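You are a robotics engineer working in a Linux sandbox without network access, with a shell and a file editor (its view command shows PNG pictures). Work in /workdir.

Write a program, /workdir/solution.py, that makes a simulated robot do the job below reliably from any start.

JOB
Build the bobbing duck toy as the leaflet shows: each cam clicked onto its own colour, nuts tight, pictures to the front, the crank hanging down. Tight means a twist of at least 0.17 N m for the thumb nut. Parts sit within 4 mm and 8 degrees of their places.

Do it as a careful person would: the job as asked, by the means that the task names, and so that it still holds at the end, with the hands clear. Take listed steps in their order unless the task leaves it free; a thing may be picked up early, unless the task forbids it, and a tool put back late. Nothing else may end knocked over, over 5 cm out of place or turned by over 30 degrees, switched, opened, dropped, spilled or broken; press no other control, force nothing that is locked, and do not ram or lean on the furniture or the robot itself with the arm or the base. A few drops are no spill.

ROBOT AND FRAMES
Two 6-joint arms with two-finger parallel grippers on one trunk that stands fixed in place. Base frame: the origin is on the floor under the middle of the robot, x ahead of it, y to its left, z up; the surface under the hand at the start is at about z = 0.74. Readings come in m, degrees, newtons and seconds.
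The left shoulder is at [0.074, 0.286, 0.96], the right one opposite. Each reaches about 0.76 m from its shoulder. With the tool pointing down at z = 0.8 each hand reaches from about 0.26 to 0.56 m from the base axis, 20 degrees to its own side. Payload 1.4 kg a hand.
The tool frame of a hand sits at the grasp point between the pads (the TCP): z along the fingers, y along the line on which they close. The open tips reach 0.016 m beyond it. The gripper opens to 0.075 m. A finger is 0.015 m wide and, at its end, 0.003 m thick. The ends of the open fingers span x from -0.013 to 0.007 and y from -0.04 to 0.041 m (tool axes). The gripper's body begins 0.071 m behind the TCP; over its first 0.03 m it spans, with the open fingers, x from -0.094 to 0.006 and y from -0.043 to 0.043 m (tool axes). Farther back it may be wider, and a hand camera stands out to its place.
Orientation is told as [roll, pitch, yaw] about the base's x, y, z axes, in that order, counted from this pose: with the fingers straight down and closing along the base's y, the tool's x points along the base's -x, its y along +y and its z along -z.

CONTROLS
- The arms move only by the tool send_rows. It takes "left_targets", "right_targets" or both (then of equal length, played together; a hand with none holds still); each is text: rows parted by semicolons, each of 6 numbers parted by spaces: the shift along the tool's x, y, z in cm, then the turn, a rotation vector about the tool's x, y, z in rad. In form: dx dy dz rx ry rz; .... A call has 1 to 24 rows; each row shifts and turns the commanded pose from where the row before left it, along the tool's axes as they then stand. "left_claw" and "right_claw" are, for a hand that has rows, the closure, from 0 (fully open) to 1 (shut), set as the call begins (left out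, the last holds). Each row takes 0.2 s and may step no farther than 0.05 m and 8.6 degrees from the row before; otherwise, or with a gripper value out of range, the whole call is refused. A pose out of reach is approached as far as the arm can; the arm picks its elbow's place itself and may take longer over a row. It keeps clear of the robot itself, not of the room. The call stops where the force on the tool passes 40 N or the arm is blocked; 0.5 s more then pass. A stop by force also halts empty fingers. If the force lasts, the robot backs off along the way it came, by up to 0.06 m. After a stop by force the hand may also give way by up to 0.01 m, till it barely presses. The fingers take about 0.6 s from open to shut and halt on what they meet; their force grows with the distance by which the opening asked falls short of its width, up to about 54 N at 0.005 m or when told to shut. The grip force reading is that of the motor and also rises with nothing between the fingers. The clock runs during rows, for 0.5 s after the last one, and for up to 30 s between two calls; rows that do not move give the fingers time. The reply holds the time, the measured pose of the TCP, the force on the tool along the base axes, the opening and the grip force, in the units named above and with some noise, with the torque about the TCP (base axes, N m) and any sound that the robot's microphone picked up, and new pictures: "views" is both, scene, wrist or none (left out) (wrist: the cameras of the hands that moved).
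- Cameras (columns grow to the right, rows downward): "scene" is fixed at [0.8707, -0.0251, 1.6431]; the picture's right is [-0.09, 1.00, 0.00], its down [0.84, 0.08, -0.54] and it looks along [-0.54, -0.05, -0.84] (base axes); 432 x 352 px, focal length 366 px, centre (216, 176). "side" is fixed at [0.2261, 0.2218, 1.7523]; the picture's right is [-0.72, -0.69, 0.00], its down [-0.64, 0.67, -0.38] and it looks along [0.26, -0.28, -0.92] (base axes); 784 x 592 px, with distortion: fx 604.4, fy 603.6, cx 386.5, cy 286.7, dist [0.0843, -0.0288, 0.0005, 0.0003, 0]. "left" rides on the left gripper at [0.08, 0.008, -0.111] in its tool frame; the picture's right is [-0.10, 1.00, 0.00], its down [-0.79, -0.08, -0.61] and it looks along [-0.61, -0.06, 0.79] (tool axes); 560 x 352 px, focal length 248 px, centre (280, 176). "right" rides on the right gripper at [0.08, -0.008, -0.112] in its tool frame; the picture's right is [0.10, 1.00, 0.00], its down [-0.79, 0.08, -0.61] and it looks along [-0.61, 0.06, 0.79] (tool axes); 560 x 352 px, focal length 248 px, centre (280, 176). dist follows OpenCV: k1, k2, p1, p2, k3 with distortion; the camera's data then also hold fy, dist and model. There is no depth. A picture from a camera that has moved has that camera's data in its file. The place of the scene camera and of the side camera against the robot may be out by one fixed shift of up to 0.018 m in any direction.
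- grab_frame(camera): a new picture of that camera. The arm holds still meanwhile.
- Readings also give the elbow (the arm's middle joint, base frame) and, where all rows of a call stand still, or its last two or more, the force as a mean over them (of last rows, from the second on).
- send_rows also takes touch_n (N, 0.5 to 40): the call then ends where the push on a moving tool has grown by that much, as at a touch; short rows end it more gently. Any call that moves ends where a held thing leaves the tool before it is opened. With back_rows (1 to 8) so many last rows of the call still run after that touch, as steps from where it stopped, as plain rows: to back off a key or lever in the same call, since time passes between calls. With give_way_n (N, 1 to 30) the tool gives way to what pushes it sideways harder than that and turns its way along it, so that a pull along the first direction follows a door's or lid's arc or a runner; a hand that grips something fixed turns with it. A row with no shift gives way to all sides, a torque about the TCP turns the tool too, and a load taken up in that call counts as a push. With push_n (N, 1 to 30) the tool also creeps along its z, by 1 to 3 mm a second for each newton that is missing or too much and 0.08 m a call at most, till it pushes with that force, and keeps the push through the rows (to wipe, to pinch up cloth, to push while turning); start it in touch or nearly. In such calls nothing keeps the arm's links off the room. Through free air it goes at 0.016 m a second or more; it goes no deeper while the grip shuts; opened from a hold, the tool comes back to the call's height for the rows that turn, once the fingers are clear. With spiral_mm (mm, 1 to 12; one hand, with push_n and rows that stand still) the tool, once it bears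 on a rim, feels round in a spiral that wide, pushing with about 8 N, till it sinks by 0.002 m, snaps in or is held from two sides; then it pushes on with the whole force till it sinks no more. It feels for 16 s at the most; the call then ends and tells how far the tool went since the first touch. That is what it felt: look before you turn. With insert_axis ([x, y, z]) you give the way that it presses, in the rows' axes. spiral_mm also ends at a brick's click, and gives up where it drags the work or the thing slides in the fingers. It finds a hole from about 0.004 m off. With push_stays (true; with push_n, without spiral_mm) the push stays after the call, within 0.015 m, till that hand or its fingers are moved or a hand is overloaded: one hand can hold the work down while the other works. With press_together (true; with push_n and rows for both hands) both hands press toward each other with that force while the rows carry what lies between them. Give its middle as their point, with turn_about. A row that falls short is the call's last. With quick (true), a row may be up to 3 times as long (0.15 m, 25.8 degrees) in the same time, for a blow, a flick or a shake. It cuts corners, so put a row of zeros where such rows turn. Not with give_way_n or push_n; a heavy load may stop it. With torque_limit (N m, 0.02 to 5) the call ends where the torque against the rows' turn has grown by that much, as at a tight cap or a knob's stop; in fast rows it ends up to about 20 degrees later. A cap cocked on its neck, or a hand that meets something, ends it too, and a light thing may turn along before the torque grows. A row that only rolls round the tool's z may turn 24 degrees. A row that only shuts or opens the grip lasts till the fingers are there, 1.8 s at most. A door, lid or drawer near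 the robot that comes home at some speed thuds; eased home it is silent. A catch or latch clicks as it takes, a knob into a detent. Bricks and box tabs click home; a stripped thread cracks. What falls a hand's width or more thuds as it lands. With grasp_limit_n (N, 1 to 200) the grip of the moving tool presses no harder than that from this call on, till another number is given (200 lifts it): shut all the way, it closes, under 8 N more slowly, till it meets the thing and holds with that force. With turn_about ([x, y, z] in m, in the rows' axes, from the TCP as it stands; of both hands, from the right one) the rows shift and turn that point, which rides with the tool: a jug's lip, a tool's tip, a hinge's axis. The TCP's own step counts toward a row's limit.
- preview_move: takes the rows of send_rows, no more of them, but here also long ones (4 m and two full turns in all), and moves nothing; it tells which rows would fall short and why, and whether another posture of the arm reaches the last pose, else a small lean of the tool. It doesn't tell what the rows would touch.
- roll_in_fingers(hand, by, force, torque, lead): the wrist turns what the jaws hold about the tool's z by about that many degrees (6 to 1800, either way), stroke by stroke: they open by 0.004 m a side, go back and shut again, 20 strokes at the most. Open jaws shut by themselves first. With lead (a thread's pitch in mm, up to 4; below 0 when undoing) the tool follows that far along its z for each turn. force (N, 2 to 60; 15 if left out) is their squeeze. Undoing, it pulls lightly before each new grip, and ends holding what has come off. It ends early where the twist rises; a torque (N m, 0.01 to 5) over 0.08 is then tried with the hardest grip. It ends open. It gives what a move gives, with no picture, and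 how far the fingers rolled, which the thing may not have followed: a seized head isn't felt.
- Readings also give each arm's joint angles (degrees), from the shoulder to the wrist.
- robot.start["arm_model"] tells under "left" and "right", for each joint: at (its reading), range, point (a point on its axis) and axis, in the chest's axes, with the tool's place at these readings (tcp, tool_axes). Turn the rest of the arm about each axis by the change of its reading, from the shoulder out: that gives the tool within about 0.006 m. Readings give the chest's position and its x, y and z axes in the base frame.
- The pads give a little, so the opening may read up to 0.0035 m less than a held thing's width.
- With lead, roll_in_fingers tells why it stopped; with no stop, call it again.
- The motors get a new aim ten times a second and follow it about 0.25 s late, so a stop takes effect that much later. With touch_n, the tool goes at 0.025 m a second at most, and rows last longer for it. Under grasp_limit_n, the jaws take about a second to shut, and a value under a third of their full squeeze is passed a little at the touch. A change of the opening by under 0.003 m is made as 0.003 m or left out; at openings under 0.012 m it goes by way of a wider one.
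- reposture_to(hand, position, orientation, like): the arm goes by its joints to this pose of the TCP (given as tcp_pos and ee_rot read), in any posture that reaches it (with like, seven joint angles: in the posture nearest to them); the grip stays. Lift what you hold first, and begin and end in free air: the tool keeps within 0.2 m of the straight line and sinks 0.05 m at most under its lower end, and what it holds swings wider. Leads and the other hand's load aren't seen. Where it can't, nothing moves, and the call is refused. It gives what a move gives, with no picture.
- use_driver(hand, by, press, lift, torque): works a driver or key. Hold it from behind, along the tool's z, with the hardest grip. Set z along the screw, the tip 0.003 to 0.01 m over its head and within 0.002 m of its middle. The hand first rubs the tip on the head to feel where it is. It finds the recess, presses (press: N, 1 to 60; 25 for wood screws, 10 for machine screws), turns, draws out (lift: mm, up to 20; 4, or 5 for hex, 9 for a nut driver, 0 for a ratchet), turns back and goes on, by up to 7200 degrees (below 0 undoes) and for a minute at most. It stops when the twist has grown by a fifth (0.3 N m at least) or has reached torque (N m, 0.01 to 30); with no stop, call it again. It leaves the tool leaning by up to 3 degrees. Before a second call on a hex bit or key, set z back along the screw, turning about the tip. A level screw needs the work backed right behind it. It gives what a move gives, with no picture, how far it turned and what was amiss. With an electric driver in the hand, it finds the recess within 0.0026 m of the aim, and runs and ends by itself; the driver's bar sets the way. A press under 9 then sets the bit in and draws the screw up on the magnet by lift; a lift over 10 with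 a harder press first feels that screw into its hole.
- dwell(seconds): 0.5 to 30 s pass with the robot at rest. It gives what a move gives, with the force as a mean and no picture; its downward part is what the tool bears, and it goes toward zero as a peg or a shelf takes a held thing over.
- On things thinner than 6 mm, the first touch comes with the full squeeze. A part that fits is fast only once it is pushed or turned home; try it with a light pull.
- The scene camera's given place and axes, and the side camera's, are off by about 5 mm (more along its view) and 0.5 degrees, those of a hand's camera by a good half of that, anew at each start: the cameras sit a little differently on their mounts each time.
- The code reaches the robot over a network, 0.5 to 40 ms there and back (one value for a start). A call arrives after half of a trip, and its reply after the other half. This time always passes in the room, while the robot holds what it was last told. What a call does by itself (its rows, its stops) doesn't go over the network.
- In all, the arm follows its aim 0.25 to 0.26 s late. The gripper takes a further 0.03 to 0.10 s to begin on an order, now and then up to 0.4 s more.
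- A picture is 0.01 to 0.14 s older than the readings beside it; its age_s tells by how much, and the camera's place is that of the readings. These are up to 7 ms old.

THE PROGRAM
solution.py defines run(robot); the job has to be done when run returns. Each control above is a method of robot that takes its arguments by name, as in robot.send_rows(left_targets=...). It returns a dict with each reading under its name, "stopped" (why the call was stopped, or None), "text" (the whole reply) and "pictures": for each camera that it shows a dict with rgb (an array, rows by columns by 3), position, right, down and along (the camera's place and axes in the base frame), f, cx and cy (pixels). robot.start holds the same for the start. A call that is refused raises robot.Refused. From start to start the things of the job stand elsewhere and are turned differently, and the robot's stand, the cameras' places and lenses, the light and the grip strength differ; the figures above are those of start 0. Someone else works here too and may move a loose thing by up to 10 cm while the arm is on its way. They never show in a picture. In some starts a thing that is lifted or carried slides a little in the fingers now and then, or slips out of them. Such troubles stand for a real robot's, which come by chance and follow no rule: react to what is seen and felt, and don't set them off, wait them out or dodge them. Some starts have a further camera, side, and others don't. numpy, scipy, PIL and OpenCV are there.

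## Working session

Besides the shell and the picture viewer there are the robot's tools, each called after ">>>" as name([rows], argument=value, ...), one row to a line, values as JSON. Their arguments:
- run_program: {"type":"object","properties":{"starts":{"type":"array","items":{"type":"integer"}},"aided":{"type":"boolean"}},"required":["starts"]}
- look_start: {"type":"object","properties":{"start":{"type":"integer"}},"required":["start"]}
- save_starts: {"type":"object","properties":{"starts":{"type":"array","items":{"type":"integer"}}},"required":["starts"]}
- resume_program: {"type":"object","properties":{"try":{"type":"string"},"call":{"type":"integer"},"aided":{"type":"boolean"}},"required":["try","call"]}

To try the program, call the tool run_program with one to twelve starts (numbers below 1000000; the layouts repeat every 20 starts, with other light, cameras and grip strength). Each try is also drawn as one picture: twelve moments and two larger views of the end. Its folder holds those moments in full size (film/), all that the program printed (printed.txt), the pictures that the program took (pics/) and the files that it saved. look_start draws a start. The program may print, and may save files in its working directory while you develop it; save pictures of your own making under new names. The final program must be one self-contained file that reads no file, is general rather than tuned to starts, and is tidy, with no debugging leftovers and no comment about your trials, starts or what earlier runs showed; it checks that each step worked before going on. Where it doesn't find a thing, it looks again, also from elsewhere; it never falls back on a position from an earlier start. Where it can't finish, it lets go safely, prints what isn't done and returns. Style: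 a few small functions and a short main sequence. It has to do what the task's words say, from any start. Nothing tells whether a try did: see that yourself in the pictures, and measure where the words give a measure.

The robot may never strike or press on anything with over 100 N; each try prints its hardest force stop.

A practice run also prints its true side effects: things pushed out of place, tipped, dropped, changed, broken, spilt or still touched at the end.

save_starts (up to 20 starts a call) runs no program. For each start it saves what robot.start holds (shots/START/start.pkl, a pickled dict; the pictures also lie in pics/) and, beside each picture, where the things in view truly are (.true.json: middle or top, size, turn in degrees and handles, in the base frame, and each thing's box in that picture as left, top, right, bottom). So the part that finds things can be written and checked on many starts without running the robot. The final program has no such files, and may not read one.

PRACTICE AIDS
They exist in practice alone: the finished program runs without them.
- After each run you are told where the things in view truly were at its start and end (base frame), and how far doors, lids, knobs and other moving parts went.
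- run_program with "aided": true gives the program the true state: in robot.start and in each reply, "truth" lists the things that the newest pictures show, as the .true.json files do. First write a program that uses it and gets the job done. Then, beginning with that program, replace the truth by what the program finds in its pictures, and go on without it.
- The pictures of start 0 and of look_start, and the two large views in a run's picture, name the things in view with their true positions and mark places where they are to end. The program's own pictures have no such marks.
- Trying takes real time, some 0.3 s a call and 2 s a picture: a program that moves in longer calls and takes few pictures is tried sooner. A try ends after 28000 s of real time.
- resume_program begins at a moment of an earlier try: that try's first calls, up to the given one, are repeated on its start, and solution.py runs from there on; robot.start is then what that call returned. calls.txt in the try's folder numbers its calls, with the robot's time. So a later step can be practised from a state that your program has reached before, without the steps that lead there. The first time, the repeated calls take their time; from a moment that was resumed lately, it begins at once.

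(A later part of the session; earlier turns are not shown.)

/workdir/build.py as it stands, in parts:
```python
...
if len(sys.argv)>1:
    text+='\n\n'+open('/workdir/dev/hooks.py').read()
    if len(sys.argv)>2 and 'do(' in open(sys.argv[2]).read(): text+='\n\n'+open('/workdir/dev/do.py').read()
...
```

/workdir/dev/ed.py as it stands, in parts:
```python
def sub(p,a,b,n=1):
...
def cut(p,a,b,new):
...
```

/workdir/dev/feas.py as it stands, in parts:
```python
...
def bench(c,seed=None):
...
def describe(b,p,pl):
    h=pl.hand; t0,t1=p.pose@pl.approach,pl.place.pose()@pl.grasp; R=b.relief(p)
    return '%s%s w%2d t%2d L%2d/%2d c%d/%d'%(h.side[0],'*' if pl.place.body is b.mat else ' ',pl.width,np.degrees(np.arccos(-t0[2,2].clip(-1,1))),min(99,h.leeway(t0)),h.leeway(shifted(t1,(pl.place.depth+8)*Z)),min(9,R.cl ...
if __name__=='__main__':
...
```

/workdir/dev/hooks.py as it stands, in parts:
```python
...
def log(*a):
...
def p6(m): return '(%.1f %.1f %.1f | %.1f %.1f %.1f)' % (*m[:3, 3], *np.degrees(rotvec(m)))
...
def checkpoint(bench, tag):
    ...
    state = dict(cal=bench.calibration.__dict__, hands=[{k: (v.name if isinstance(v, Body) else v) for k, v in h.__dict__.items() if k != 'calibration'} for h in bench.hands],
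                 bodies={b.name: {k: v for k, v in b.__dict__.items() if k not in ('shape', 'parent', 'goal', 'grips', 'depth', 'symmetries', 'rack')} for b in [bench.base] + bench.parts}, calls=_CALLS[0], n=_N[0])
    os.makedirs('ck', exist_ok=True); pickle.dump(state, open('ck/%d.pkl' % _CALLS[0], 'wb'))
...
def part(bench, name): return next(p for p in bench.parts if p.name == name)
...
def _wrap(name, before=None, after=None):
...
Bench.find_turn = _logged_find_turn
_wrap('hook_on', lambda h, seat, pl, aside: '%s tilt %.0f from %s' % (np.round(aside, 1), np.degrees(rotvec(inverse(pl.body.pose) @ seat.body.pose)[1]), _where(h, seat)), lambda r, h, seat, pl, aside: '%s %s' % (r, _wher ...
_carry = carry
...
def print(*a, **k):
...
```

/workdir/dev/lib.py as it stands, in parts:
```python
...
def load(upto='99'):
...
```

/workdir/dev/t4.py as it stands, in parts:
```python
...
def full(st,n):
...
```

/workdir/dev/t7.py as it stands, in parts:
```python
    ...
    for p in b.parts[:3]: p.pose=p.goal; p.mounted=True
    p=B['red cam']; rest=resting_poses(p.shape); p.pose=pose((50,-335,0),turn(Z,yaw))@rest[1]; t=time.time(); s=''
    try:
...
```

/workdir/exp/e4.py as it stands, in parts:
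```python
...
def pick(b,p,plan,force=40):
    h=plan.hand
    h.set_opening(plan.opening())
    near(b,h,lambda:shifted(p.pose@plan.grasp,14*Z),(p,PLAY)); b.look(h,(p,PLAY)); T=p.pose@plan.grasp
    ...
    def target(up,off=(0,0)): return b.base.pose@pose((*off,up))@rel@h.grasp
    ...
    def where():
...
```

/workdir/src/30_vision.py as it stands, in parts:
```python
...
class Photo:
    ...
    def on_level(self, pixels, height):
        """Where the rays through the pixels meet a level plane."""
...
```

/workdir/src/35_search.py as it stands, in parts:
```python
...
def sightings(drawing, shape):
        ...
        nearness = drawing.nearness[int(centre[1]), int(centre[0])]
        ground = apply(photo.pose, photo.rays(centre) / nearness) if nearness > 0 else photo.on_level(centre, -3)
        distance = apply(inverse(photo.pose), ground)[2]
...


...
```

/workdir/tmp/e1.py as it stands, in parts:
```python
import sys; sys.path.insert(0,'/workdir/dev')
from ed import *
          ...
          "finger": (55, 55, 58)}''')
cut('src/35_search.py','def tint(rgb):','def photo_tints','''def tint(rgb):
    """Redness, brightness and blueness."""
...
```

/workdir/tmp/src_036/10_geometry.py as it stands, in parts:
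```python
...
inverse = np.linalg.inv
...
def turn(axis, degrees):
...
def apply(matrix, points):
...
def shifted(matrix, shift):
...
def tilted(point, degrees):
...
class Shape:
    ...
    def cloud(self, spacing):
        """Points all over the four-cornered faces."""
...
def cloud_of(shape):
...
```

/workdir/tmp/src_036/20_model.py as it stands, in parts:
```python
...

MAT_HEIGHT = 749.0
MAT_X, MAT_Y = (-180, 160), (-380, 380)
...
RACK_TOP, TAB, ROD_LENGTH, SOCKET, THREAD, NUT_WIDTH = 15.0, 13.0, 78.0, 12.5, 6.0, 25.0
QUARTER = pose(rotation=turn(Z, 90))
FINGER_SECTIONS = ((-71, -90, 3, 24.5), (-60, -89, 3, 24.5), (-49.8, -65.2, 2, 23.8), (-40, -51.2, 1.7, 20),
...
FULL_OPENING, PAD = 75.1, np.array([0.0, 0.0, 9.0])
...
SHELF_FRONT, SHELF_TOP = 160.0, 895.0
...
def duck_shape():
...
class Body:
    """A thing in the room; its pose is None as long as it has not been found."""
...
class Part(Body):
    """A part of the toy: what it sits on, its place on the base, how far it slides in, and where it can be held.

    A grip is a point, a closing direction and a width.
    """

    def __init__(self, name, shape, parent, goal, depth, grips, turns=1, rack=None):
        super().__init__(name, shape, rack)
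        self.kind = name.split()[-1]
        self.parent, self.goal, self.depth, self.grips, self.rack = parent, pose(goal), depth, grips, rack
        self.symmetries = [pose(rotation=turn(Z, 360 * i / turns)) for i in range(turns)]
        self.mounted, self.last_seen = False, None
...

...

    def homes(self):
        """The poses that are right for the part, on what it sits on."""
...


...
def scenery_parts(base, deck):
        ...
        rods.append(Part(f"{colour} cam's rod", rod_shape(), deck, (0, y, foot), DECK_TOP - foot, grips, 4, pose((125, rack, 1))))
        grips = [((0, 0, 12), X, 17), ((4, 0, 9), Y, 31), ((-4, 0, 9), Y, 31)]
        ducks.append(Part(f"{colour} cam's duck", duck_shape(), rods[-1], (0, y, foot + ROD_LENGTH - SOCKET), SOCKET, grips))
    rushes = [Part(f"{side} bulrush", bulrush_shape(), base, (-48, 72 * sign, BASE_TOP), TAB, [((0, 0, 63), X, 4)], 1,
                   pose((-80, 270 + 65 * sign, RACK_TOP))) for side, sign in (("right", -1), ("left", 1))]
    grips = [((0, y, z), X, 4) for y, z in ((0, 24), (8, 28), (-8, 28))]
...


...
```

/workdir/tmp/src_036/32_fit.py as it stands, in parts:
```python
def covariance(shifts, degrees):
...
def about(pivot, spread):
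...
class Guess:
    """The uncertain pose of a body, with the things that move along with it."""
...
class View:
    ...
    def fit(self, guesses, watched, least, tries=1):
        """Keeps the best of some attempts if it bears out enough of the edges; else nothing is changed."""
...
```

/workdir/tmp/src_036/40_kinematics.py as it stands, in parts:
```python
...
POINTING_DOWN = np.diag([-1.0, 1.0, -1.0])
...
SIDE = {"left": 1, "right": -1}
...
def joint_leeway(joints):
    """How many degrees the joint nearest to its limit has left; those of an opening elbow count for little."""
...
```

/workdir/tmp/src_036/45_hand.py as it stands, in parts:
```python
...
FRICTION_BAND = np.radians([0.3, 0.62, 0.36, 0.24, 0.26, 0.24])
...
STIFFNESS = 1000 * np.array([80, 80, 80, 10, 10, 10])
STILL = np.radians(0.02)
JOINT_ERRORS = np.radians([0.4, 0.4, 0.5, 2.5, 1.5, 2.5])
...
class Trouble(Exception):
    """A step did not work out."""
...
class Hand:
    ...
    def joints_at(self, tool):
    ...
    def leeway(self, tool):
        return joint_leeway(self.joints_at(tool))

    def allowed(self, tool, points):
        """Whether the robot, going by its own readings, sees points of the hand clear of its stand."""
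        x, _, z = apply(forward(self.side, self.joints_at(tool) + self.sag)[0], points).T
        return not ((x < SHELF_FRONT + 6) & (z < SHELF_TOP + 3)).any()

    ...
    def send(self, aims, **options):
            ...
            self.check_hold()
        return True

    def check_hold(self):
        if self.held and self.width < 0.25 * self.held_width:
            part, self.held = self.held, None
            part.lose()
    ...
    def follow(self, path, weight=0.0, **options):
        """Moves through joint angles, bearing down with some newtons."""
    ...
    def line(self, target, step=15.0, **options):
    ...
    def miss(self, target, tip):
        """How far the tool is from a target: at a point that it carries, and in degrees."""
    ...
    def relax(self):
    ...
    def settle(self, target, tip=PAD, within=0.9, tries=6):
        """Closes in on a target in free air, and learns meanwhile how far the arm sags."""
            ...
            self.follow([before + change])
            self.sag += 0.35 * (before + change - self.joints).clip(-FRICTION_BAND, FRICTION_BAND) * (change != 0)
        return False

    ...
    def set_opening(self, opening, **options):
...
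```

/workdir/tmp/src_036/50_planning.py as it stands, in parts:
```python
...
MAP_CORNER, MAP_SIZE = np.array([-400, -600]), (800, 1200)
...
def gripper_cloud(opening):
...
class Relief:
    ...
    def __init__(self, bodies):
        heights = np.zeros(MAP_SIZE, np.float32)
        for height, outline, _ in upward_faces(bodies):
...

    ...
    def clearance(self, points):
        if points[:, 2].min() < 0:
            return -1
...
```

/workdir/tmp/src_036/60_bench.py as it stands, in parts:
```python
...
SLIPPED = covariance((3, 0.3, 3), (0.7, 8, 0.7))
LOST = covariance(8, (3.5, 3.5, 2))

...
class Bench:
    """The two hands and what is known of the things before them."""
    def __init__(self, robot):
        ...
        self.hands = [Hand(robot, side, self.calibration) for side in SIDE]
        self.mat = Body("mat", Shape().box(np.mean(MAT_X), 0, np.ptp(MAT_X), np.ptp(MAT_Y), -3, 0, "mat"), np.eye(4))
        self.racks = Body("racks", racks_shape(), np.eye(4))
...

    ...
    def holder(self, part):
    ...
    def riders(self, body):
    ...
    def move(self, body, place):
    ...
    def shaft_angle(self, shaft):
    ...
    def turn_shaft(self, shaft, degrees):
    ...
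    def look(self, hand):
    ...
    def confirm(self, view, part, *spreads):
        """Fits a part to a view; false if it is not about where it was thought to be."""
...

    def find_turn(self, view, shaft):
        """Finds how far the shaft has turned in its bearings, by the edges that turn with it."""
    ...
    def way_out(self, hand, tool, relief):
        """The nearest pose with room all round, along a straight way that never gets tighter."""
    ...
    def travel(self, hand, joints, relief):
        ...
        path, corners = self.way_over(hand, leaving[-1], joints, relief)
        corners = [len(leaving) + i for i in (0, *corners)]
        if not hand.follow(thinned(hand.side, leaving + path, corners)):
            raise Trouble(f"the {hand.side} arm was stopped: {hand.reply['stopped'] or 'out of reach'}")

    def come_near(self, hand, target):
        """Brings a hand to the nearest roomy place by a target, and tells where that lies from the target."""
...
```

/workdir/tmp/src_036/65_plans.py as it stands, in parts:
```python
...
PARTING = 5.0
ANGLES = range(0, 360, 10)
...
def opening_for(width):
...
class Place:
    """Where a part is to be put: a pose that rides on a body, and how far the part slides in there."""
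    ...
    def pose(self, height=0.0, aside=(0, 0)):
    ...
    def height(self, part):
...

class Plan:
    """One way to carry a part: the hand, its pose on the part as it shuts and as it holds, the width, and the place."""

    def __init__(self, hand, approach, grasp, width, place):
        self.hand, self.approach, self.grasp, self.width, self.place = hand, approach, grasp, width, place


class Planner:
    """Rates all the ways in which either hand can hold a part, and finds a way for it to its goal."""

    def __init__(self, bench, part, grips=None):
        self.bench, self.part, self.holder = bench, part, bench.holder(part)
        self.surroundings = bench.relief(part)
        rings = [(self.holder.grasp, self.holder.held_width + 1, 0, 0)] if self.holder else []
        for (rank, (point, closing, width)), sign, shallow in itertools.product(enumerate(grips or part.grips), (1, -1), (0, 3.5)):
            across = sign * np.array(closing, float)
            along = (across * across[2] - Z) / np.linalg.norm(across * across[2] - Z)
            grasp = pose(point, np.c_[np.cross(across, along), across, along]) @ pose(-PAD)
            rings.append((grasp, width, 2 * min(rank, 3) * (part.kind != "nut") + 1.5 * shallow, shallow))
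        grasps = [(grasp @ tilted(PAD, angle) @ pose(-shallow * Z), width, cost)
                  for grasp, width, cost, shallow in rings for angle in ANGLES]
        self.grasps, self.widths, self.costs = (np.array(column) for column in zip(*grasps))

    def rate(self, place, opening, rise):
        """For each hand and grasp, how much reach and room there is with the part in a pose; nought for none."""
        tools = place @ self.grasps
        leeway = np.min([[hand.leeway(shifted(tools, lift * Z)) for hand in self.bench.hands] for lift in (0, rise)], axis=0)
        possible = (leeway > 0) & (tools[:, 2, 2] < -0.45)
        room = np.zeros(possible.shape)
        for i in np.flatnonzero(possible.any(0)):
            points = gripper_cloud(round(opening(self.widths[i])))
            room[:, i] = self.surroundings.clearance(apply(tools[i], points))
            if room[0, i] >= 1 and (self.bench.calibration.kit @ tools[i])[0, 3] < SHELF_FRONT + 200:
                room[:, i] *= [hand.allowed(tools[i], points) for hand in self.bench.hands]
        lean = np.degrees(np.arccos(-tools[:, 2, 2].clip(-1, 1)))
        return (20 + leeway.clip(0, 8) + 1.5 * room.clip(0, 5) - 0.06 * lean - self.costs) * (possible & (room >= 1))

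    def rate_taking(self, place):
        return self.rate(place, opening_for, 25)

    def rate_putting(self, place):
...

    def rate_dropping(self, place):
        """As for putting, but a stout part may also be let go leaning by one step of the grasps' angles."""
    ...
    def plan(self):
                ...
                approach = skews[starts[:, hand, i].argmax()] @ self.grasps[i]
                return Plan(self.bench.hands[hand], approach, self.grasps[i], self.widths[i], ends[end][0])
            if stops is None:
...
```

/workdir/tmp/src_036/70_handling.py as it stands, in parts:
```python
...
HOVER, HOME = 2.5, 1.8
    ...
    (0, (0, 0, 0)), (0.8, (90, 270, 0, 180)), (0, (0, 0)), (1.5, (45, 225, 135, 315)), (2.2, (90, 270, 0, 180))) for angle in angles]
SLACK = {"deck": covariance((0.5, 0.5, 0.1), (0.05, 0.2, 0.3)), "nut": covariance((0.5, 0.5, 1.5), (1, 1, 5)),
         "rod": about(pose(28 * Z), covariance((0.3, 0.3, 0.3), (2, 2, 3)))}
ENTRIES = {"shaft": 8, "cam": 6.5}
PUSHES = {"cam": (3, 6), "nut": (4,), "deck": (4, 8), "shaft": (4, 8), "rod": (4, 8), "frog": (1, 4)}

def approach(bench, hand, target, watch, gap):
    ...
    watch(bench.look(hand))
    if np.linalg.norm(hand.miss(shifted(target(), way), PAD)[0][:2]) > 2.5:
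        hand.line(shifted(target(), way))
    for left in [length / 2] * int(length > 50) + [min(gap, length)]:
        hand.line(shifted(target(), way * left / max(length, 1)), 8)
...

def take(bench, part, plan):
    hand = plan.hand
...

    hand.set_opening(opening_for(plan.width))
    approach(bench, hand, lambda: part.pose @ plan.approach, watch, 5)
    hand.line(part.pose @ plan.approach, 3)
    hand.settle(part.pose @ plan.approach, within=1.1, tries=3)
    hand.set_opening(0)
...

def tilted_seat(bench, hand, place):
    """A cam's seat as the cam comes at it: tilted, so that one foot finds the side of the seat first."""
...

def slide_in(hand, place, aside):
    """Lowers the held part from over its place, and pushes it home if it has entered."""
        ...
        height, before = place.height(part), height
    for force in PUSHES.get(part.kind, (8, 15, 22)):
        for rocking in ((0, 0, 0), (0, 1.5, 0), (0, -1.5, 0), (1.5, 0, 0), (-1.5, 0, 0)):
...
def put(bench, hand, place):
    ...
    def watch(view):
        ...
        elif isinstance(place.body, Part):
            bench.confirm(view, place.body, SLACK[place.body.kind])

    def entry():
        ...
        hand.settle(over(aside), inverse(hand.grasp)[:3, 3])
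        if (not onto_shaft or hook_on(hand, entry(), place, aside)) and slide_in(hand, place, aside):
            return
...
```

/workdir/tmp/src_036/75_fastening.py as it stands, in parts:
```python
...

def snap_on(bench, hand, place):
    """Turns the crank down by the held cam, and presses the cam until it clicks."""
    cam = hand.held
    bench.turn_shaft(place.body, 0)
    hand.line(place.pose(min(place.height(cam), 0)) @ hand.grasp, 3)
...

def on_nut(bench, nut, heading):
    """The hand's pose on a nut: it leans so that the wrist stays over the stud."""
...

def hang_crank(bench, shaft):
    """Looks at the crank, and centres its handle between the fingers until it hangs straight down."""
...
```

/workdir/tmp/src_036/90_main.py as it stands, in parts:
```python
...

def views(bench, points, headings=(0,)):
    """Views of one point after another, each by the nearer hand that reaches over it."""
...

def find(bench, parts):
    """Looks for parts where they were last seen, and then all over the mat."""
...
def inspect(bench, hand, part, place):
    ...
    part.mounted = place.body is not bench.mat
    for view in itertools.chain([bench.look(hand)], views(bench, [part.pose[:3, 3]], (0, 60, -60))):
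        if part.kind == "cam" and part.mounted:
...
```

```bash
cd /workdir; python3 dev/lk.py 36:7 3 0 0 560 352 1.0; python3 - <<'EOF'
import cv2
a=cv2.imread('/workdir/tmp/a.png'); print(a.shape)
EOF
grep search runs/036_start7/log.txt | head -12;  grep search runs/035_start0/log.txt | head -12
```

```text
(352, 1120, 3)
[10 23]    search blue cam (49.3 -270.1 21.5 | 0.0 0.0 0.5) 0.6s
[10 23]    search green cam (50.2 -205.1 12.3 | 0.1 0.0 0.3) 0.7s
[10 23]    search red cam none 0.1s
[10 23]    search red cam's duck (-27.0 -260.2 0.0 | -0.1 -0.1 -0.3) 3.3s
[10 23]    search green cam's duck (-50.3 -192.4 1.0 | 0.0 -0.1 22.7) 2.7s
[10 23]    search blue cam's duck (-35.6 -344.9 1.0 | -0.1 -0.1 0.3) 2.1s
[10 23]    search left nut (-135.4 -305.1 1.0 | 0.0 0.0 -0.3) 1.4s
[10 23]    search right nut (-135.1 -225.2 -0.0 | 0.0 -0.0 0.2) 1.1s
[12 39]    search red cam (50.2 -335.7 8.4 | 0.0 0.0 177.7) 0.8s
[214 379]    search left nut (-141.4 -358.8 -0.0 | -0.0 0.0 9.2) 1.5s
[10 24]    search blue cam (50.3 -270.1 20.5 | 0.0 0.0 0.2) 0.5s
[10 24]    search green cam (51.5 -205.0 12.3 | 0.1 0.0 -0.1) 0.5s
[10 24]    search red cam none 0.5s
[10 24]    search red cam's duck (-35.7 -201.6 1.0 | 0.1 -0.1 0.6) 2.4s
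[10 24]    search green cam's duck (-43.8 -253.7 1.0 | 0.1 -0.1 -112.5) 2.2s
[10 24]    search blue cam's duck (-34.9 -345.2 0.0 | -0.1 -0.1 0.3) 1.7s
[10 24]    search left nut (-135.1 -225.1 -0.0 | 0.0 -0.0 -0.1) 1.0s
[10 24]    search right nut (-135.2 -305.1 -0.0 | 0.0 -0.0 8.3) 0.7s
[12 36]    search red cam (50.0 -335.1 9.4 | -0.0 -0.0 -0.2) 0.7s
[533 784]    search left nut none 0.5s
[535 790]    search left nut none 0.4s
[538 799]    search left nut none 0.5s
```

View /workdir/tmp/a.png

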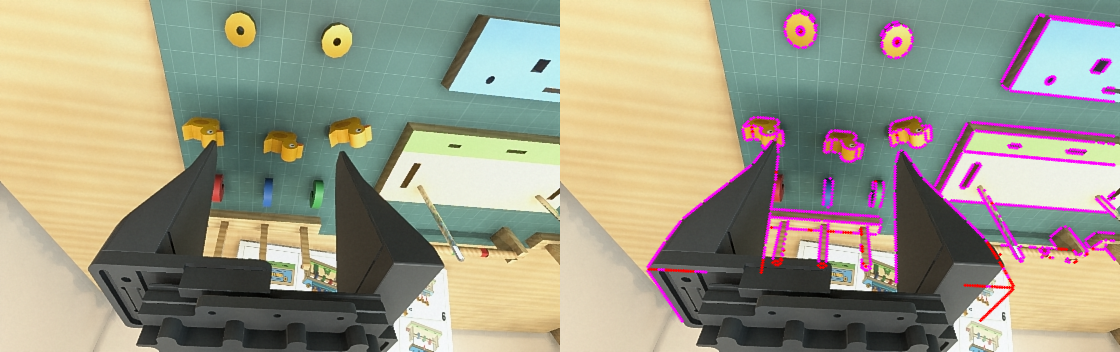

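```bash
cd /workdir; cat > tmp/e2.py <<'EOF'
import sys; sys.path.insert(0,'/workdir/dev')
from ed import *
# hands
sub('src/45_hand.py','STILL = np','MOST_SAG = np.radians([0.15, 0.4, 0.35, 0.3, 0.25, 0.6])\nSTILL = np')
sub('src/45_hand.py','''        return joint_leeway(self.joints_at(tool))
''','''        """The degrees left to the nearest limit, of the joints as they read or as they truly stand."""
        joints = self.joints_at(tool)
        return np.minimum(joint_leeway(joints), joint_leeway(joints + self.calibration.offsets[self.side]) + 2)
''')
sub('src/45_hand.py','SHELF_FRONT + 6','SHELF_FRONT + 11')
sub('src/45_hand.py','''            self.sag += 0.35 * (before + change - self.joints).clip(-FRICTION_BAND, FRICTION_BAND) * (change != 0)
''','''            short = (before + change - self.joints).clip(-FRICTION_BAND, FRICTION_BAND) * (change != 0)
            self.sag = (self.sag + 0.35 * short).clip(-MOST_SAG, MOST_SAG)
''')
sub('src/60_bench.py','''        corners = [len(leaving) + i for i in (0, *corners)]
''','''        corners = [len(leaving) + i for i in (0, *corners)]
        hand.sag = hand.sag / 2
''')
# mounted parts
sub('src/60_bench.py','LOST = cov','''SLACK = {"deck": covariance((0.6, 0.6, 0.1), (0.05, 0.2, 0.3)), "nut": covariance((0.5, 0.5, 1.5), (1, 1, 5)),
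         "rod": about(pose(28 * Z), covariance(0.3, 2))}
LOST = cov''')
sub('src/70_handling.py','''SLACK = {"deck": covariance((0.5, 0.5, 0.1), (0.05, 0.2, 0.3)), "nut": covariance((0.5, 0.5, 1.5), (1, 1, 5)),
         "rod": about(pose(28 * Z), covariance((0.3, 0.3, 0.3), (2, 2, 3)))}
''','')
sub('src/60_bench.py','''    def find_turn(self''','''    def centre(self, part):
        self.move(part, part.parent.pose @ part.homes()[0])

    def find_in_play(self, view, part):
        """Finds a mounted part within its play about where it belongs."""
        before = part.pose
        self.centre(part)
        if not view.fit([Guess(part, SLACK[part.kind], self.riders(part))], [part], 0.55, 3):
            self.move(part, before)

    def find_turn(self''')
sub('src/70_handling.py','bench.confirm(view, place.body, SLACK[place.body.kind])','bench.find_in_play(view, place.body)')
# model: grips
sub('src/20_model.py','''    A grip is a point, a closing direction and a width.
''','''    A grip is a point, a closing direction and a width. A makeshift grip only serves to stand the part up.
''')
sub('src/20_model.py','turns=1, rack=None):','turns=1, rack=None, makeshift=()):')
sub('src/20_model.py','''        self.parent, self.goal, self.depth, self.grips, self.rack = parent, pose(goal), depth, grips, rack
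''','''        self.parent, self.goal, self.depth, self.rack = parent, pose(goal), depth, rack
        self.grips, self.makeshift = grips, list(makeshift)
''')
sub('src/20_model.py','''        grips = [((0, 0, 12), X, 17), ((4, 0, 9), Y, 31), ((-4, 0, 9), Y, 31)]
        ducks.append(Part(f"{colour} cam's duck", duck_shape(), rods[-1], (0, y, foot + ROD_LENGTH - SOCKET), SOCKET, grips))
''','''        ducks.append(Part(f"{colour} cam's duck", duck_shape(), rods[-1], (0, y, foot + ROD_LENGTH - SOCKET), SOCKET,
                          [((0, 0, 12), X, 17)], makeshift=[((x, 0, 8), turn(X, 12) @ Y, 31) for x in (3, -3)]))
''')
sub('src/20_model.py','QUARTER = pose','CARDS = ("wave", "bulrush", "frog")\nQUARTER = pose')
# planner
cut('src/65_plans.py','class Plan:','    def rate_dropping','''class Plan:
    """One way to carry a part: the hand, its pose on the part as it shuts and as it holds, and the place."""

    def __init__(self, hand, approach, grasp, width, opening, place):
        self.hand, self.approach, self.grasp, self.place = hand, approach, grasp, place
        self.width, self.opening = width, opening


def rings(part, grips):
    """For each grip and either way round: a grasp to turn about its closing line, width, opening, cost and merit."""
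    for (rank, (point, closing, width)), sign in itertools.product(enumerate(grips + part.makeshift), (1, -1)):
        across = sign * np.array(closing, float)
        along = (across * across[2] - Z) / np.linalg.norm(across * across[2] - Z)
        pads = pose(point, np.c_[np.cross(across, along), across, along])
        x, y, z = apply(inverse(pads), cloud_of(part.shape)).T
        opening = opening_for(max(width, 2 * np.abs(y[np.hypot(x, z) < 25]).max()))
        yield pads @ pose(-PAD), width, opening, 2 * min(rank, 3) * (part.kind != "nut"), 1 if rank < len(grips) else 0.3


class Planner:
    """Rates all the ways in which either hand can hold a part, and finds a way for it to its goal."""

    def __init__(self, bench, part, grips=None):
        self.bench, self.part, self.holder = bench, part, bench.holder(part)
        self.surroundings = bench.relief(part)
        grasps = [(grasp @ tilted(PAD, angle) @ pose(-shallow * Z), width, opening, cost + 1.5 * shallow, merit)
                  for grasp, width, opening, cost, merit in rings(part, grips or part.grips)
                  for shallow in (0, 3.5) for angle in ANGLES]
        if self.holder:
            width = self.holder.held_width + 1
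            merit = min(grasps, key=lambda grasp: abs(grasp[1] - width))[-1]
            grasps[:0] = [(self.holder.grasp @ tilted(PAD, angle), width, opening_for(width), 0, merit) for angle in ANGLES]
        self.grasps, self.widths, self.openings, self.costs, self.merits = (np.array(column) for column in zip(*grasps))

    def rate(self, place, openings, rise):
        """For each hand and grasp, how much reach and room there is with the part in a pose; nought for none."""
        tools = place @ self.grasps
        leeway = np.min([[hand.leeway(shifted(tools, lift * Z)) for hand in self.bench.hands] for lift in (0, rise)], axis=0)
        possible = (leeway > 0) & (tools[:, 2, 2] < -0.45)
        room = np.zeros(possible.shape)
        for i in np.flatnonzero(possible.any(0)):
            points = gripper_cloud(round(openings[i]))
            room[:, i] = self.surroundings.clearance(apply(tools[i], points))
            if room[0, i] >= 1 and (self.bench.calibration.kit @ tools[i])[0, 3] < SHELF_FRONT + 200:
                room[:, i] *= [hand.allowed(tools[i], points) for hand in self.bench.hands]
        lean = np.degrees(np.arccos(-tools[:, 2, 2].clip(-1, 1)))
        rating = 20 + leeway.clip(0, 8) + 1.5 * room.clip(0, 5) - 0.06 * lean - self.costs
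        return rating * self.merits * (possible & (room >= 1))

    def rate_taking(self, place):
        return self.rate(place, self.openings, 25)

    def rate_putting(self, place):
        rating = place.merit * self.rate(place.pose(), self.widths + PARTING, place.depth + 8)
        for tilt in (-20, -10, 10) if self.part.kind == "cam" and place.depth else ():
            entering = place.body.pose @ pose(rotation=turn(Y, tilt)) @ pose((place.depth - 10) * Z) @ place.offset
            rating *= np.where(self.rate(entering, self.widths, 15) > 0, 1, 0.6)
        return rating * (self.merits == 1) if place.depth else rating

''')
sub('src/65_plans.py','self.grasps[i], self.widths[i], ends[end][0])','self.grasps[i], self.widths[i], self.openings[i], ends[end][0])')
# handling
sub('src/70_handling.py','''    if np.linalg.norm(hand.miss(shifted(target(), way), PAD)[0][:2]) > 2.5:
        hand.line(shifted(target(), way))
''','''    hand.settle(shifted(target(), way), within=2.5, tries=3)
''')
sub('src/70_handling.py','''def take(bench''','''def close_in(hand, target):
    """Settles the open fingers round something that they are to grip."""
    hand.settle(target, within=1.1, tries=3)
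    if np.linalg.norm(hand.miss(target, PAD)[0]) > 3.5:
        raise Trouble(f"the {hand.side} hand did not get to its grip")


def take(bench''')
sub('src/70_handling.py','hand.settle(part.pose @ plan.approach, within=1.1, tries=3)','close_in(hand, part.pose @ plan.approach)')
sub('src/70_handling.py','opening_for(plan.width)','plan.opening',2)
sub('src/70_handling.py','PUSHES = {"cam": (3, 6), "nut": (4,), "deck": (4, 8), "shaft": (4, 8), "rod": (4, 8), "frog": (1, 4)}',
 'PUSHES = {"cam": (3, 6), "nut": (4,), "cheek": (8, 15, 22), "duck": (4, 8, 15), **dict.fromkeys(CARDS, (2,))}')
sub('src/70_handling.py','''    for force in PUSHES.get(part.kind, (8, 15, 22)):''','''    for force in PUSHES.get(part.kind, (4, 8)):''')
sub('src/70_handling.py','''                return True
    return False


def put''','''                return True
    return part.kind in CARDS and place.height(part) < place.depth - 4


def put''')
cut('src/70_handling.py','def tilted_seat','def slide_in','''def within_reach(hand, place, relief):
    """Whether the hand has reach and room to lower its part into a place."""
    tools = [place.pose(height) @ hand.grasp for height in (place.depth + HOVER, max(place.depth - 12, 0))]
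    return all(hand.leeway(tool) > 0 and relief.clearance(apply(tool, gripper_cloud(round(hand.width)))) > 0 for tool in tools)


def tilted_seat(bench, hand, place):
    """A cam's seat as the cam comes at it: tilted, so that one foot finds the side of the seat first."""
    relief, angle = bench.relief(hand.held), bench.shaft_angle(place.body)
    tilts = np.array([10, -10, -16, 16, 22, 28]) * (-1 if angle > -8 else 1)
    for tilt in (*tilts, -angle):
        offset = pose(rotation=turn(Y, tilt)) @ pose(-(0.5 * np.sign(tilt) + 0.087 * tilt) * X)
        seat = Place(Body("seat", None, place.body.pose @ offset), place.offset, place.depth)
        if within_reach(hand, seat, relief):
            break
    return seat


def hook_on(bench, hand, seat, place, aside):
    """Lowers a tilted cam until both feet are past the top of its seat, and rights it as far as the hand can."""
    hand.line(seat.pose(place.depth - 9.4, aside) @ hand.grasp, 0.8)
    if seat.height(hand.held) > place.depth - 4:
        return False
    relief = bench.relief(hand.held)
    for angle in np.linspace(bench.shaft_angle(place.body), bench.shaft_angle(seat.body), 5):
        bench.turn_shaft(place.body, angle)
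        if within_reach(hand, place, relief):
            break
    hand.line(place.pose(place.depth - 12.4, aside) @ hand.grasp, 1.2)
    return True


''')
sub('src/70_handling.py','hook_on(hand, entry(), place, aside)','hook_on(bench, hand, entry(), place, aside)')
sub('dev/hooks.py',"_wrap('hook_on', lambda h, seat","_wrap('hook_on', lambda b, h, seat")
sub('dev/hooks.py',"lambda r, h, seat, pl, aside","lambda r, b, h, seat, pl, aside")
sub('dev/feas.py','opening_for(pl.width)','pl.opening')
sub('dev/hooks.py',"'symmetries', 'rack')","'symmetries', 'rack', 'makeshift')")
EOF
python3 tmp/e2.py; python3 dev/feas.py
```

```text
[(359, -110), (359, -60), (359, 90), (409, -60), (409, 40), (459, -60), (459, -10)]
right cheek  r  w58 t50 L10/20 c9/9|l  w58 t30 L21/ 7 c9/9|l  w58 t 0 L 9/ 9 c9/9|l  w58 t40 L21/ 8 c9/2|l  w58 t20 L14/ 8 c9/9|l  w58 t40 L16/ 0 c9/2|l  w58 t40 L17/ 7 c9/2 2s
left cheek   l  w58 t 0 L 8/ 9 c9/9|l  w58 t 0 L 9/14 c9/9|l  w58 t 9 L13/24 c9/9|l  w58 t 9 L 8/13 c9/9|l  w58 t20 L14/20 c9/9|l  w58 t30 L13/13 c9/9|l  w58 t30 L14/15 c9/9 2s
crank shaft  r  w13 t 0 L 9/20 c9/7|r  w13 t 9 L 9/19 c9/9|l  w13 t20 L12/21 c9/9|r  w13 t30 L 7/20 c9/7|l  w13 t30 L 8/19 c9/7|r  w13 t33 L 9/21 c9/7|r  w13 t33 L 7/19 c9/7 3s
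blue cam     r  w37 t 0 L19/21 c7/9|r  w37 t 0 L23/19 c7/9|r  w37 t 9 L21/10 c7/9|r  w37 t 0 L19/15 c7/9|r  w37 t 9 L18/10 c7/9|r  w37 t 0 L13/ 9 c7/9|r  w37 t 9 L13/ 9 c7/9 4s
green cam    r  w44 t 0 L23/19 c5/7|r  w44 t 0 L23/16 c5/7|r  w44 t20 L21/11 c3/9|r  w44 t 0 L18/12 c5/7|r  w44 t20 L18/11 c3/9|r  w44 t 9 L13/ 9 c3/9|r  w44 t20 L13/ 9 c3/9 4s
red cam      r  w35 t20 L22/21 c5/5|r  w35 t20 L23/19 c5/5|r  w35 t30 L23/11 c7/1|r  w35 t20 L19/15 c5/5|r  w35 t30 L17/11 c7/1|r  w35 t20 L13/10 c5/5|r  w35 t30 L11/ 9 c7/1 4s
pond deck    r  w58 t 6 L27/17 c2/9|r  w58 t 6 L24/14 c2/9|l  w58 t 6 L26/16 c2/9|r  w58 t 0 L23/ 9 c3/9|l  w58 t 0 L21/ 7 c3/9|r  w58 t 9 L23/ 6 c2/9|r  w58 t20 L22/ 6 c1/9 2s
left nut     r  w25 t 0 L14/ 9 c3/7|r  w25 t 0 L15/ 9 c3/7|l  w25 t20 L12/12 c5/9|r  w25 t 0 L26/ 3 c3/7|l  w25 t20 L 8/17 c1/7|r  w25 t20 L26/ 4 c1/7|r  w25 t29 L23/ 3 c1/7 6s
right nut    r  w25 t 0 L28/21 c3/7|r  w25 t 0 L21/20 c3/7|r  w25 t 0 L16/10 c3/7|r  w25 t 0 L31/16 c3/7|r  w25 t 0 L26/10 c3/7|r  w25 t 0 L28/10 c3/7|r  w25 t 0 L29/ 8 c3/7 6s
teal wave    l  w 4 t20 L27/ 7 c3/3|l  w 4 t 9 L27/ 8 c3/3|l  w 4 t 0 L17/17 c5/5|l  w 4 t20 L24/ 8 c3/3|l  w 4 t 0 L24/ 9 c5/5|l  w 4 t30 L20/ 7 c2/2|l  w 4 t20 L19/ 7 c3/3 2s
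navy wave    l  w 4 t30 L23/ 9 c9/9|l  w 4 t20 L22/ 9 c9/9|l  w 4 t 0 L19/14 c9/9|l  w 4 t30 L18/ 8 c9/9|l  w 4 t 9 L18/ 8 c9/9|l  w 4 t50 L12/10 c9/9|l  w 4 t40 L11/ 9 c9/9 2s
red  ro      r  w10 t 0 L15/10 c9/5|r  w10 t 9 L15/11 c9/5|r  w10 t40 L16/11 c9/3|r  w10 t20 L 9/10 c9/5|r  w10 t40 L10/11 c9/3|r  w10 t30 L14/11 c9/7|r  w10 t40 L18/11 c9/7 2s
green        r  w10 t 9 L14/17 c9/5|r  w10 t 9 L15/14 c9/5|r  w10 t30 L15/ 8 c9/7|r  w10 t 9 L 8/10 c9/5|r  w10 t30 L 9/10 c9/7|r  w10 t30 L14/14 c9/7|r  w10 t30 L14/10 c9/7 2s
blue  r      r  w10 t 9 L12/19 c9/5|r  w10 t 9 L14/17 c9/5|r  w10 t20 L13/ 9 c9/5|r  w10 t20 L 8/16 c9/5|r  w10 t20 L 8/10 c9/5|r  w10 t30 L13/17 c9/5|r  w10 t30 L14/14 c9/5 2s
red  du      r  w17 t 9 L25/15 c3/5|r  w17 t 9 L30/11 c3/5|r  w17 t30 L29/ 6 c2/5|r  w17 t 9 L26/ 6 c3/5|r  w17 t30 L26/ 6 c2/5|r  w17 t20 L22/ 3 c3/5|r  w17 t30 L22/ 4 c2/5 2s
green        r  w17 t 9 L 8/17 c3/3|r  w17 t 9 L20/15 c3/3|r  w17 t20 L31/ 6 c3/3|r  w17 t 9 L21/10 c3/3|r  w17 t20 L28/ 6 c3/3|r  w17 t20 L15/ 8 c3/3|r  w17 t30 L18/ 8 c2/3 2s
blue  d      r  w17 t 9 L23/11 c3/3|r  w17 t 0 L11/15 c5/3|r  w17 t 9 L30/ 6 c3/3|r  w17 t 0 L13/11 c5/3|r  w17 t 9 L26/ 6 c3/3|r  w17 t 9 L10/ 8 c3/3|r  w17 t20 L12/ 8 c3/2 2s
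right bulrus r  w 4 t 9 L11/28 c9/7|r  w 4 t20 L11/28 c9/7|l  w 4 t 0 L31/16 c9/7|r  w 4 t30 L12/26 c9/5|l  w 4 t 0 L27/ 8 c9/7|r  w 4 t30 L 8/22 c9/5|r  w 4 t40 L 8/22 c9/5 2s
left bulrush l  w 4 t20 L31/19 c9/5|l  w 4 t20 L26/22 c9/5|l  w 4 t 9 L26/ 9 c9/7|l  w 4 t20 L26/19 c9/5|l  w 4 t20 L24/ 7 c9/5|l  w 4 t20 L24/15 c9/5|l  w 4 t20 L16/18 c9/5 2s
card frog    l  w 4 t 9 L30/10 c9/2|l  w 4 t 0 L30/11 c9/3|l  w 4 t 0 L20/24 c9/3|l  w 4 t 0 L27/ 7 c9/3|l  w 4 t 0 L29/17 c9/3|l  w 4 t 9 L24/ 8 c9/2|l  w 4 t 0 L25/ 9 c9/3 3s
```

```bash
cd /workdir; cat > tmp/e3.py <<'EOF'
import sys; sys.path.insert(0,'/workdir/dev')
from ed import *
sub('src/50_planning.py','heights = np.zeros(MAP_SIZE, np.float32)','heights = np.full(MAP_SIZE, TABLE_TOP, np.float32)')
sub('src/50_planning.py','if points[:, 2].min() < 0:','if points[:, 2].min() < 0.6:')
sub('src/20_model.py','MAT_HEIGHT = 749.0','MAT_HEIGHT, TABLE_TOP = 749.0, -3')
sub('src/35_search.py','on_level(centre, -3)','on_level(centre, TABLE_TOP)')
sub('src/60_bench.py','np.ptp(MAT_Y), -3, 0','np.ptp(MAT_Y), TABLE_TOP, 0')
sub('src/65_plans.py','bench.relief(part)','bench.relief(part, bench.mat)')
cut('src/75_fastening.py','def on_nut','def hang_crank','''def straighten(bench, hand, place):
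    """Stands a rod upright and square in its hole by the duck that sits on it."""
    bench.centre(place.body)
    hand.line(place.pose(place.height(hand.held) - 1) @ hand.grasp, 2)


def on_thread(bench, nut):
    return bench.base.pose @ nut.goal @ pose(max(THREAD - nut.turned / 360, 0) * Z)


def on_nut(bench, nut, heading):
    """The hand's pose on a nut: it leans so that the wrist stays over the stud."""
    return on_thread(bench, nut) @ pose(11 * Z, turn(Z, heading) @ turn(Y, -15) @ POINTING_DOWN) @ pose(-PAD)


def sweep(bench, hand, nut):
    """A long clockwise run of headings through which a hand can turn a nut, from one pair of flats to another."""
    for leeway in (5, 3, 1):
        runs = itertools.groupby(range(270, -270, -5), lambda heading: hand.leeway(on_nut(bench, nut, heading)) > leeway)
        longest = max((list(headings) for reached, headings in runs if reached), key=len, default=[0])
        if len(longest) > 24:
            break
    return longest[:(len(longest) - 1) // 6 * 6 + 1]


def stroke(bench, hand, nut, headings):
    """Turns the gripped nut, in ever shorter steps as it comes down; true once it is tight."""
    stiff = 0
    while headings:
        count = 1 if stiff else 3 if nut.turned > FREE_RUN else 14
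        steps, headings = headings[:count], headings[count:]
        nut.turned += 5 * len(steps)
        hand.follow([hand.joints_at(on_nut(bench, nut, heading)) for heading in steps], 7 if count > 3 else 14)
        stiff = (stiff + 1) * (hand.twist > SNUG)
        if hand.twist > TIGHT + 0.06 * (stiff < 2) or stiff > 6:
            return True
    return False


def tighten(bench, nut):
    """Runs a nut down its stud, stroke by stroke, until it is tight. Bearing down keeps the base from turning."""
    hand = max(bench.hands, key=lambda hand: len(sweep(bench, hand, nut)) * (2 + SIDE[hand.side] * np.sign(nut.goal[1, 3])))
    first, *headings = sweep(bench, hand, nut)
    if not headings:
        raise Trouble(f"the {nut.name} is out of reach")
    hand.set_opening(opening_for(NUT_WIDTH))
    approach(bench, hand, lambda: on_nut(bench, nut, first), lambda view: None, 5)
    for _ in range(round(1.5 * 360 * THREAD / 5 / len(headings))):
        close_in(hand, on_nut(bench, nut, first))
        hand.set_opening(0)
        gripped = abs(hand.width - NUT_WIDTH) < 4
        nut.tight = gripped and stroke(bench, hand, nut, headings)
        nut.pose = on_thread(bench, nut)
        hand.relax()
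        hand.set_opening(opening_for(NUT_WIDTH))
        if nut.tight or not gripped:
            break
        hand.follow([hand.joints_at(on_nut(bench, nut, heading)) for heading in [first, *headings][-4::-3]], quick=True)
        bench.look(hand)
    hand.line(bench.way_out(hand, hand.tool(), bench.relief()), 6)
    if not nut.tight:
        raise Trouble(f"the {nut.name} is not tight")


''')
cut('src/90_main.py','def views','def find(','''def views(bench, points, headings=(0,), leans=(5, 25), offset=(50, 0, 130)):
    """Views of one point after another, each by the nearer hand that reaches over it."""
    for point, heading in itertools.product(points, headings):
        across = apply(bench.calibration.kit, point)[1]
        for lean, hand in itertools.product(leans, sorted(bench.hands, key=lambda hand: -SIDE[hand.side] * across)):
            tool = pose(point, turn(Z, heading) @ turn(Y, -lean)) @ pose(offset, POINTING_DOWN)
            if hand.leeway(tool) > 0 and hand.allowed(tool, hand.cloud()) and not hand.held:
                bench.come_near(hand, tool)
                yield bench.look(hand)
                break


def close_views(bench, part):
    """Views of a part from the front, and from either side of that."""
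    return views(bench, [apply(part.pose, cloud_of(part.shape).mean(0))], (0, 40, -40), (25, 10, 40), (10, 0, 90))


''')
sub('src/90_main.py','''    for view in itertools.chain([bench.look(hand)], views(bench, [part.pose[:3, 3]], (0, 60, -60))):''',
'''    for view in itertools.chain([] if part.kind == "wave" else [bench.look(hand)], close_views(bench, part)):''')
sub('src/90_main.py','''        snap_on(bench, hand, place)
''','''        snap_on(bench, hand, place)
    elif part.kind == "duck" and place.depth:
        straighten(bench, hand, place)
''')
EOF
python3 tmp/e3.py; sed -i 's/p.pose=pose((50,-335,0),turn(Z,yaw))@rest\[1\]/p.pose=pose((50,-335,0),turn(Z,yaw))@rest[-1]/' dev/t7.py; timeout 560 python3 dev/t7.py
```

```text
(359, -110) 0 4 r30(110,15)U r20 9s
(359, -110) 45 4 r19(-90,-171)L r0(-96,-161)L r30(110,15)U r20 24s
(359, -110) 90 4 r0(-90,-171)L r0(-96,-161)L r30(110,15)U r20 25s
(359, -110) 135 4 r30(110,15)U r20 9s
(359, -110) 180 4 r39(110,15)U r20 9s
(359, -110) 225 4 r20(-90,-171)L r0(-96,-161)L r30(110,15)U r20 28s
(359, -110) 270 4 r0(-96,-161)L r30(110,15)U r20 18s
(359, -110) 315 4 r0(-90,-171)L r0(-96,-161)L r30(110,15)U r20 27s
(359, 90) 0 4 r30(-90,-165)U l0 9s
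(359, 90) 45 4 r19(-96,-161)L r30(-90,-165)U l0 19s
(359, 90) 90 4 r0(-96,-161)L r30(-90,-165)U l0 19s
(359, 90) 135 4 r19(-96,-161)L r30(-90,-165)U l0 18s
(359, 90) 180 4 r39(-90,-165)U l0 9s
(359, 90) 225 4 r20(-90,-171)L r0(-96,-161)L r30(-90,-165)U l0 27s
(359, 90) 270 4 r0(-96,-161)L r30(-90,-165)U l0 20s
(359, 90) 315 4 r20(-90,-171)L r0(-96,-161)L r30(-90,-165)U l0 29s
(409, 40) 0 4 r30(-90,-165)U l20 10s
(409, 40) 45 4 r19(-86,-171)L r30(-90,-165)U l20 20s
(409, 40) 90 4 r0(-86,-171)L r30(-90,-165)U l20 21s
(409, 40) 135 4 r19(-86,-171)L r30(-90,-165)U l20 19s
(409, 40) 180 4 r39(-90,-165)U l20 10s
(409, 40) 225 4 r20(-86,-171)L r30(-90,-165)U l20 19s
(409, 40) 270 4 r0(-86,-171)L r30(-90,-165)U l20 20s
(409, 40) 315 4 r20(-86,-171)L r30(-90,-165)U l20 20s
(459, -10) 0 4 r30(-90,-165)U r30 8s
(459, -10) 45 4 r19(-86,-171)L r30(-90,-165)U r30 17s
(459, -10) 90 4 r0(-86,-171)L r30(-90,-165)U r30 17s
(459, -10) 135 4 r19(-86,-171)L r30(-90,-165)U r30 16s
(459, -10) 180 4 r39(-140,160)U l20 9s
(459, -10) 225 4 r20(-86,-171)L r30(-90,-165)U r30 17s
(459, -10) 270 4 r0(-86,-171)L r30(-90,-165)U r30 17s
(459, -10) 315 4 r20(-86,-171)L r30(-90,-165)U r30 16s
```

```bash
cd /workdir; for s in 3 4 8 12 14 15 18 19; do python3 - <<EOF
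import json,glob
for f in sorted(glob.glob('shots/$s/pics/*scene.true.json'))[:1]:
    d=json.load(open(f)); d=d if isinstance(d,list) else d.get('things',d)
    print($s,[(t.get('name'),t.get('middle'),t.get('turn'),t.get('size')) for t in d if 'cam' in t.get('name','') and 'rod' not in t.get('name','')])
EOF
done 2>&1 | cut -c1-420
```

```text
3 [('red cam', None, None, [0.01, 0.036, 0.032])]
4 [('red cam', None, None, [0.01, 0.036, 0.032])]
8 [('red cam', None, None, [0.01, 0.036, 0.032])]
12 [('red cam', None, None, [0.01, 0.036, 0.032])]
14 [('red cam', None, None, [0.01, 0.036, 0.032])]
15 [('red cam', None, None, [0.01, 0.036, 0.032])]
18 [('red cam', None, None, [0.01, 0.036, 0.032])]
19 [('red cam', None, None, [0.01, 0.036, 0.032])]
```

```bash
cd /workdir; python3 - <<'EOF'
import json,glob
for s in (3,4,8,12,14,15,18,19):
    seen={}
    for f in sorted(glob.glob('shots/%d/pics/*.true.json'%s)):
        d=json.load(open(f)); d=d if isinstance(d,list) else d.get('things',d)
        for t in d:
            if 'cam' in t.get('name','') : seen[t['name']]={k:v for k,v in t.items() if k not in('box','name','size')}
    print(s,seen)
EOF
cat exp/e16.py; grep -n "cam" runs/022_start3/log.txt | head
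```

```text
3 {'red cam': {'centre': [0.409, -0.245, 0.765], 'yaw': -90.0, 'tilt': 0, 'foot_top_z': [0.749, 0.781]}}
4 {'red cam': {'centre': [0.409, -0.395, 0.765], 'yaw': -90.0, 'tilt': 0, 'foot_top_z': [0.749, 0.781]}}
8 {'red cam': {'centre': [0.459, -0.395, 0.765], 'yaw': -90.0, 'tilt': 0, 'foot_top_z': [0.749, 0.781]}}
12 {'red cam': {'centre': [0.402, -0.409, 0.754], 'yaw': 160.0, 'tilt': 90, 'foot_top_z': [0.749, 0.759]}}
14 {'red cam': {'centre': [0.423, -0.409, 0.754], 'yaw': -70.0, 'tilt': 90, 'foot_top_z': [0.749, 0.759]}}
15 {'red cam': {'centre': [0.509, -0.345, 0.765], 'yaw': -90.0, 'tilt': 0, 'foot_top_z': [0.749, 0.781]}}
18 {'red cam': {'centre': [0.475, -0.363, 0.754], 'yaw': -130.0, 'tilt': 90, 'foot_top_z': [0.749, 0.759]}}
19 {'red cam': {'centre': [0.409, -0.395, 0.765], 'yaw': -90.0, 'tilt': 0, 'foot_top_z': [0.749, 0.781]}}
def yaws(hand, axis):
    tool=hand.tool()
    def ok(a): return hand.leeway(axis@pose(rotation=turn(Z,a))@inverse(axis)@tool)>0
    lo=next(a for a in range(0,-300,-5) if not ok(a-5)); hi=next(a for a in range(0,300,5) if not ok(a+5))
    return lo,hi
def twist(hand, tool, degrees, force, step=7.2, **options):
    n=int(abs(degrees)/step)+1
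    path=[hand.joints_at(tool@pose((0,0,-degrees*k/n/360*(force>0)),turn(Z,-degrees*k/n))) for k in range(1,n+1)]
    now=hand.joints; aims=[]; prev=hand.joints_at(tool)
    for j in path:
        hand.joints=j; s=hand.strain(-force*Z,PAD); hand.joints=now
        aims.append(j+hand.lead(j-prev)+s); prev=j
    return hand.send(aims,**options)
def experiment(robot):
    b=restore(robot,'/workdir/runs/031_start0/ck/206.pkl'); L,R=b.hands
    p=part(b,'right nut'); plan=Planner(b,p).plan(); take(b,p,plan); h=plan.hand; home=plan.place
    def state(t):
        st=(h.aim-h.sag-h.joints); w=np.linalg.solve(h.jacobian(PAD).T,STIFFNESS*st)
        log(t,_where(h,home),'F',h.reply['right_ft_force'],'T',h.reply['right_wrist_torque'][2],'own %.2f'%(-w[5]/1000),'w %.1f'%h.width)
    def reach(k): return h.leeway(home.pose()@pose(rotation=turn(Z,k))@h.grasp)
    k=max(k for k in range(0,270,30) if all(reach(j)>0 for j in range(0,k+1,10)))
    home.offset=home.offset@pose(rotation=turn(Z,k)); place=Place(home.body,shifted(home.offset,7*Z),7)
    put(b,h,place); state('on'); b.look(h); checkpoint(b,'on')
    def centred():
        tool=h.tool(); yaw=np.degrees(np.arctan2(tool[1,1],tool[0,1]))-90
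        return pose((*home.pose()[:2,3],tool[2,3]),turn(Z,yaw)@POINTING_DOWN)
    for stroke in range(16):
        lo,hi=yaws(h,home.pose()); done=0; tool=centred()
        if stroke<8: twist(h,tool,lo,4 if stroke==0 else 1); state('twist %d'%lo)
        else:
            while done>lo+12:
                d=-20 if h.reply['right_wrist_torque'][2]<0.2 or done==0 else -3
                ok=twist(h,tool@pose(rotation=turn(Z,-done)),d,12,4); done+=d; state('twist %d'%done)
                if not ok or h.reply['right_wrist_torque'][2]>0.9 or 'crack' in h.heard or h.reply['right_wrist_torque'][2]>0.25 and done<lo+20: break
            if h.reply['right_wrist_torque'][2]>0.25: h.relax(); state('relaxed'); stroke=99
        h.relax(); z=h.tool()[2,3]
        h.held=None; h.set_opening(40)
        lo,hi=yaws(h,home.pose()); twist(h,centred(),hi//30*30,0); v=b.look(h)
        p.pose=home.pose(home.height(p))@pose(rotation=turn(Z,np.degrees(rotvec(inverse(home.pose())@p.pose)[2]))); b.confirm(v,p,covariance((.2,.2,2),(.3,.3,10))); log('nut seen',p6(inverse(home.pose())@p.pose))
        if stroke==99: return
        tool=centred(); h.settle(shifted(tool,(apply(p.pose,(0,0,10))-apply(tool,PAD))*Z),tries=2)
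        h.set_opening(0); h.held=p; h.first_grasp=h.grasp=inverse(p.pose)@h.tool()
```

```bash
cd /workdir; python3 dev/sm.py 36 | cut -c1-260 | grep -v "^  \[" ; cat > exp/e17.py <<'EOF'
def experiment(robot):
    b=Bench(robot); get_bearings(b)
    cams=[p for p in b.parts if p.kind=='cam' and p.pose is not None and p.pose[2,2]<.9]
    log('lying',[(p.name,p6(p.pose)) for p in cams])
    shaft=part(b,'crank shaft')
    for p in cams:
        for k in range(6):
            checkpoint(b,'carry '+p.name)
            try:
                if p.pose is None and not find(b,[p]): raise Trouble('not found')
                real=shaft.pose; shaft.pose=shaft.goal
                try: plan=Planner(b,p).plan()
                finally: shaft.pose=real
                if plan.place.depth: log('DONE',p.name,p6(p.pose)); break
                hand,place=plan.hand,plan.place
                if not hand.held: take(b,p,plan)
                put(b,hand,place); log('lean at put',p6(hand.tool()),p6(p.pose)); let_go(b,hand); inspect(b,hand,p,place)
                log('NOT HOME',p.name,'lost' if p.pose is None else p6(p.pose))
            except Trouble as t: log('TROUBLE',t)
    clear_hands(b)
EOF
sed -n '/def rate_dropping/,/def stops/p' src/65_plans.py
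```

```text
== 036_start1 rchee1 lchee2 cshaf1 bcam2 gcam15 rcam1 pdeck1 lnut1 rnut1 <stop@560> 
  t=1659 END real 2088 cpu 122
== 036_start7 rchee1 lchee1 cshaf1 bcam2 gcam2 rcam1 pdeck1 
  t=1857 END real 2549 cpu 113
== 036_start9 rchee4 lchee1 cshaf1 bcam1 gcam4 
  t=1188 END real 1737 cpu 221
== 036_start10 rchee1 lchee3 cshaf1 bcam1 gcam1 
  t=2261 END real 2274 cpu 231
== 036_start13 rchee1 lchee1 cshaf1 bcam1 gcam2 rcam5 pdeck1 lnut1 rnut1 twave1 nwave1 rrod1 grod8 brod2 rduck3 
  t=1528 END real 1784 cpu 200
== 036_start16 rchee1 lchee2 cshaf1 bcam1 gcam1 rcam3 
  t=1448 END real 1761 cpu 200
    def rate_dropping(self, place):
        """As for putting, but a stout part may also be let go leaning by one step of the grasps' angles."""
        ratings = self.rate_putting(place).reshape(2, -1, len(ANGLES))
        leaning = np.maximum(np.roll(ratings, 1, 2), np.roll(ratings, -1, 2)) * 0.5 * (self.part.kind in ("cam", "duck"))
        return np.maximum(ratings, leaning).reshape(2, -1)

    def stops(self):
```

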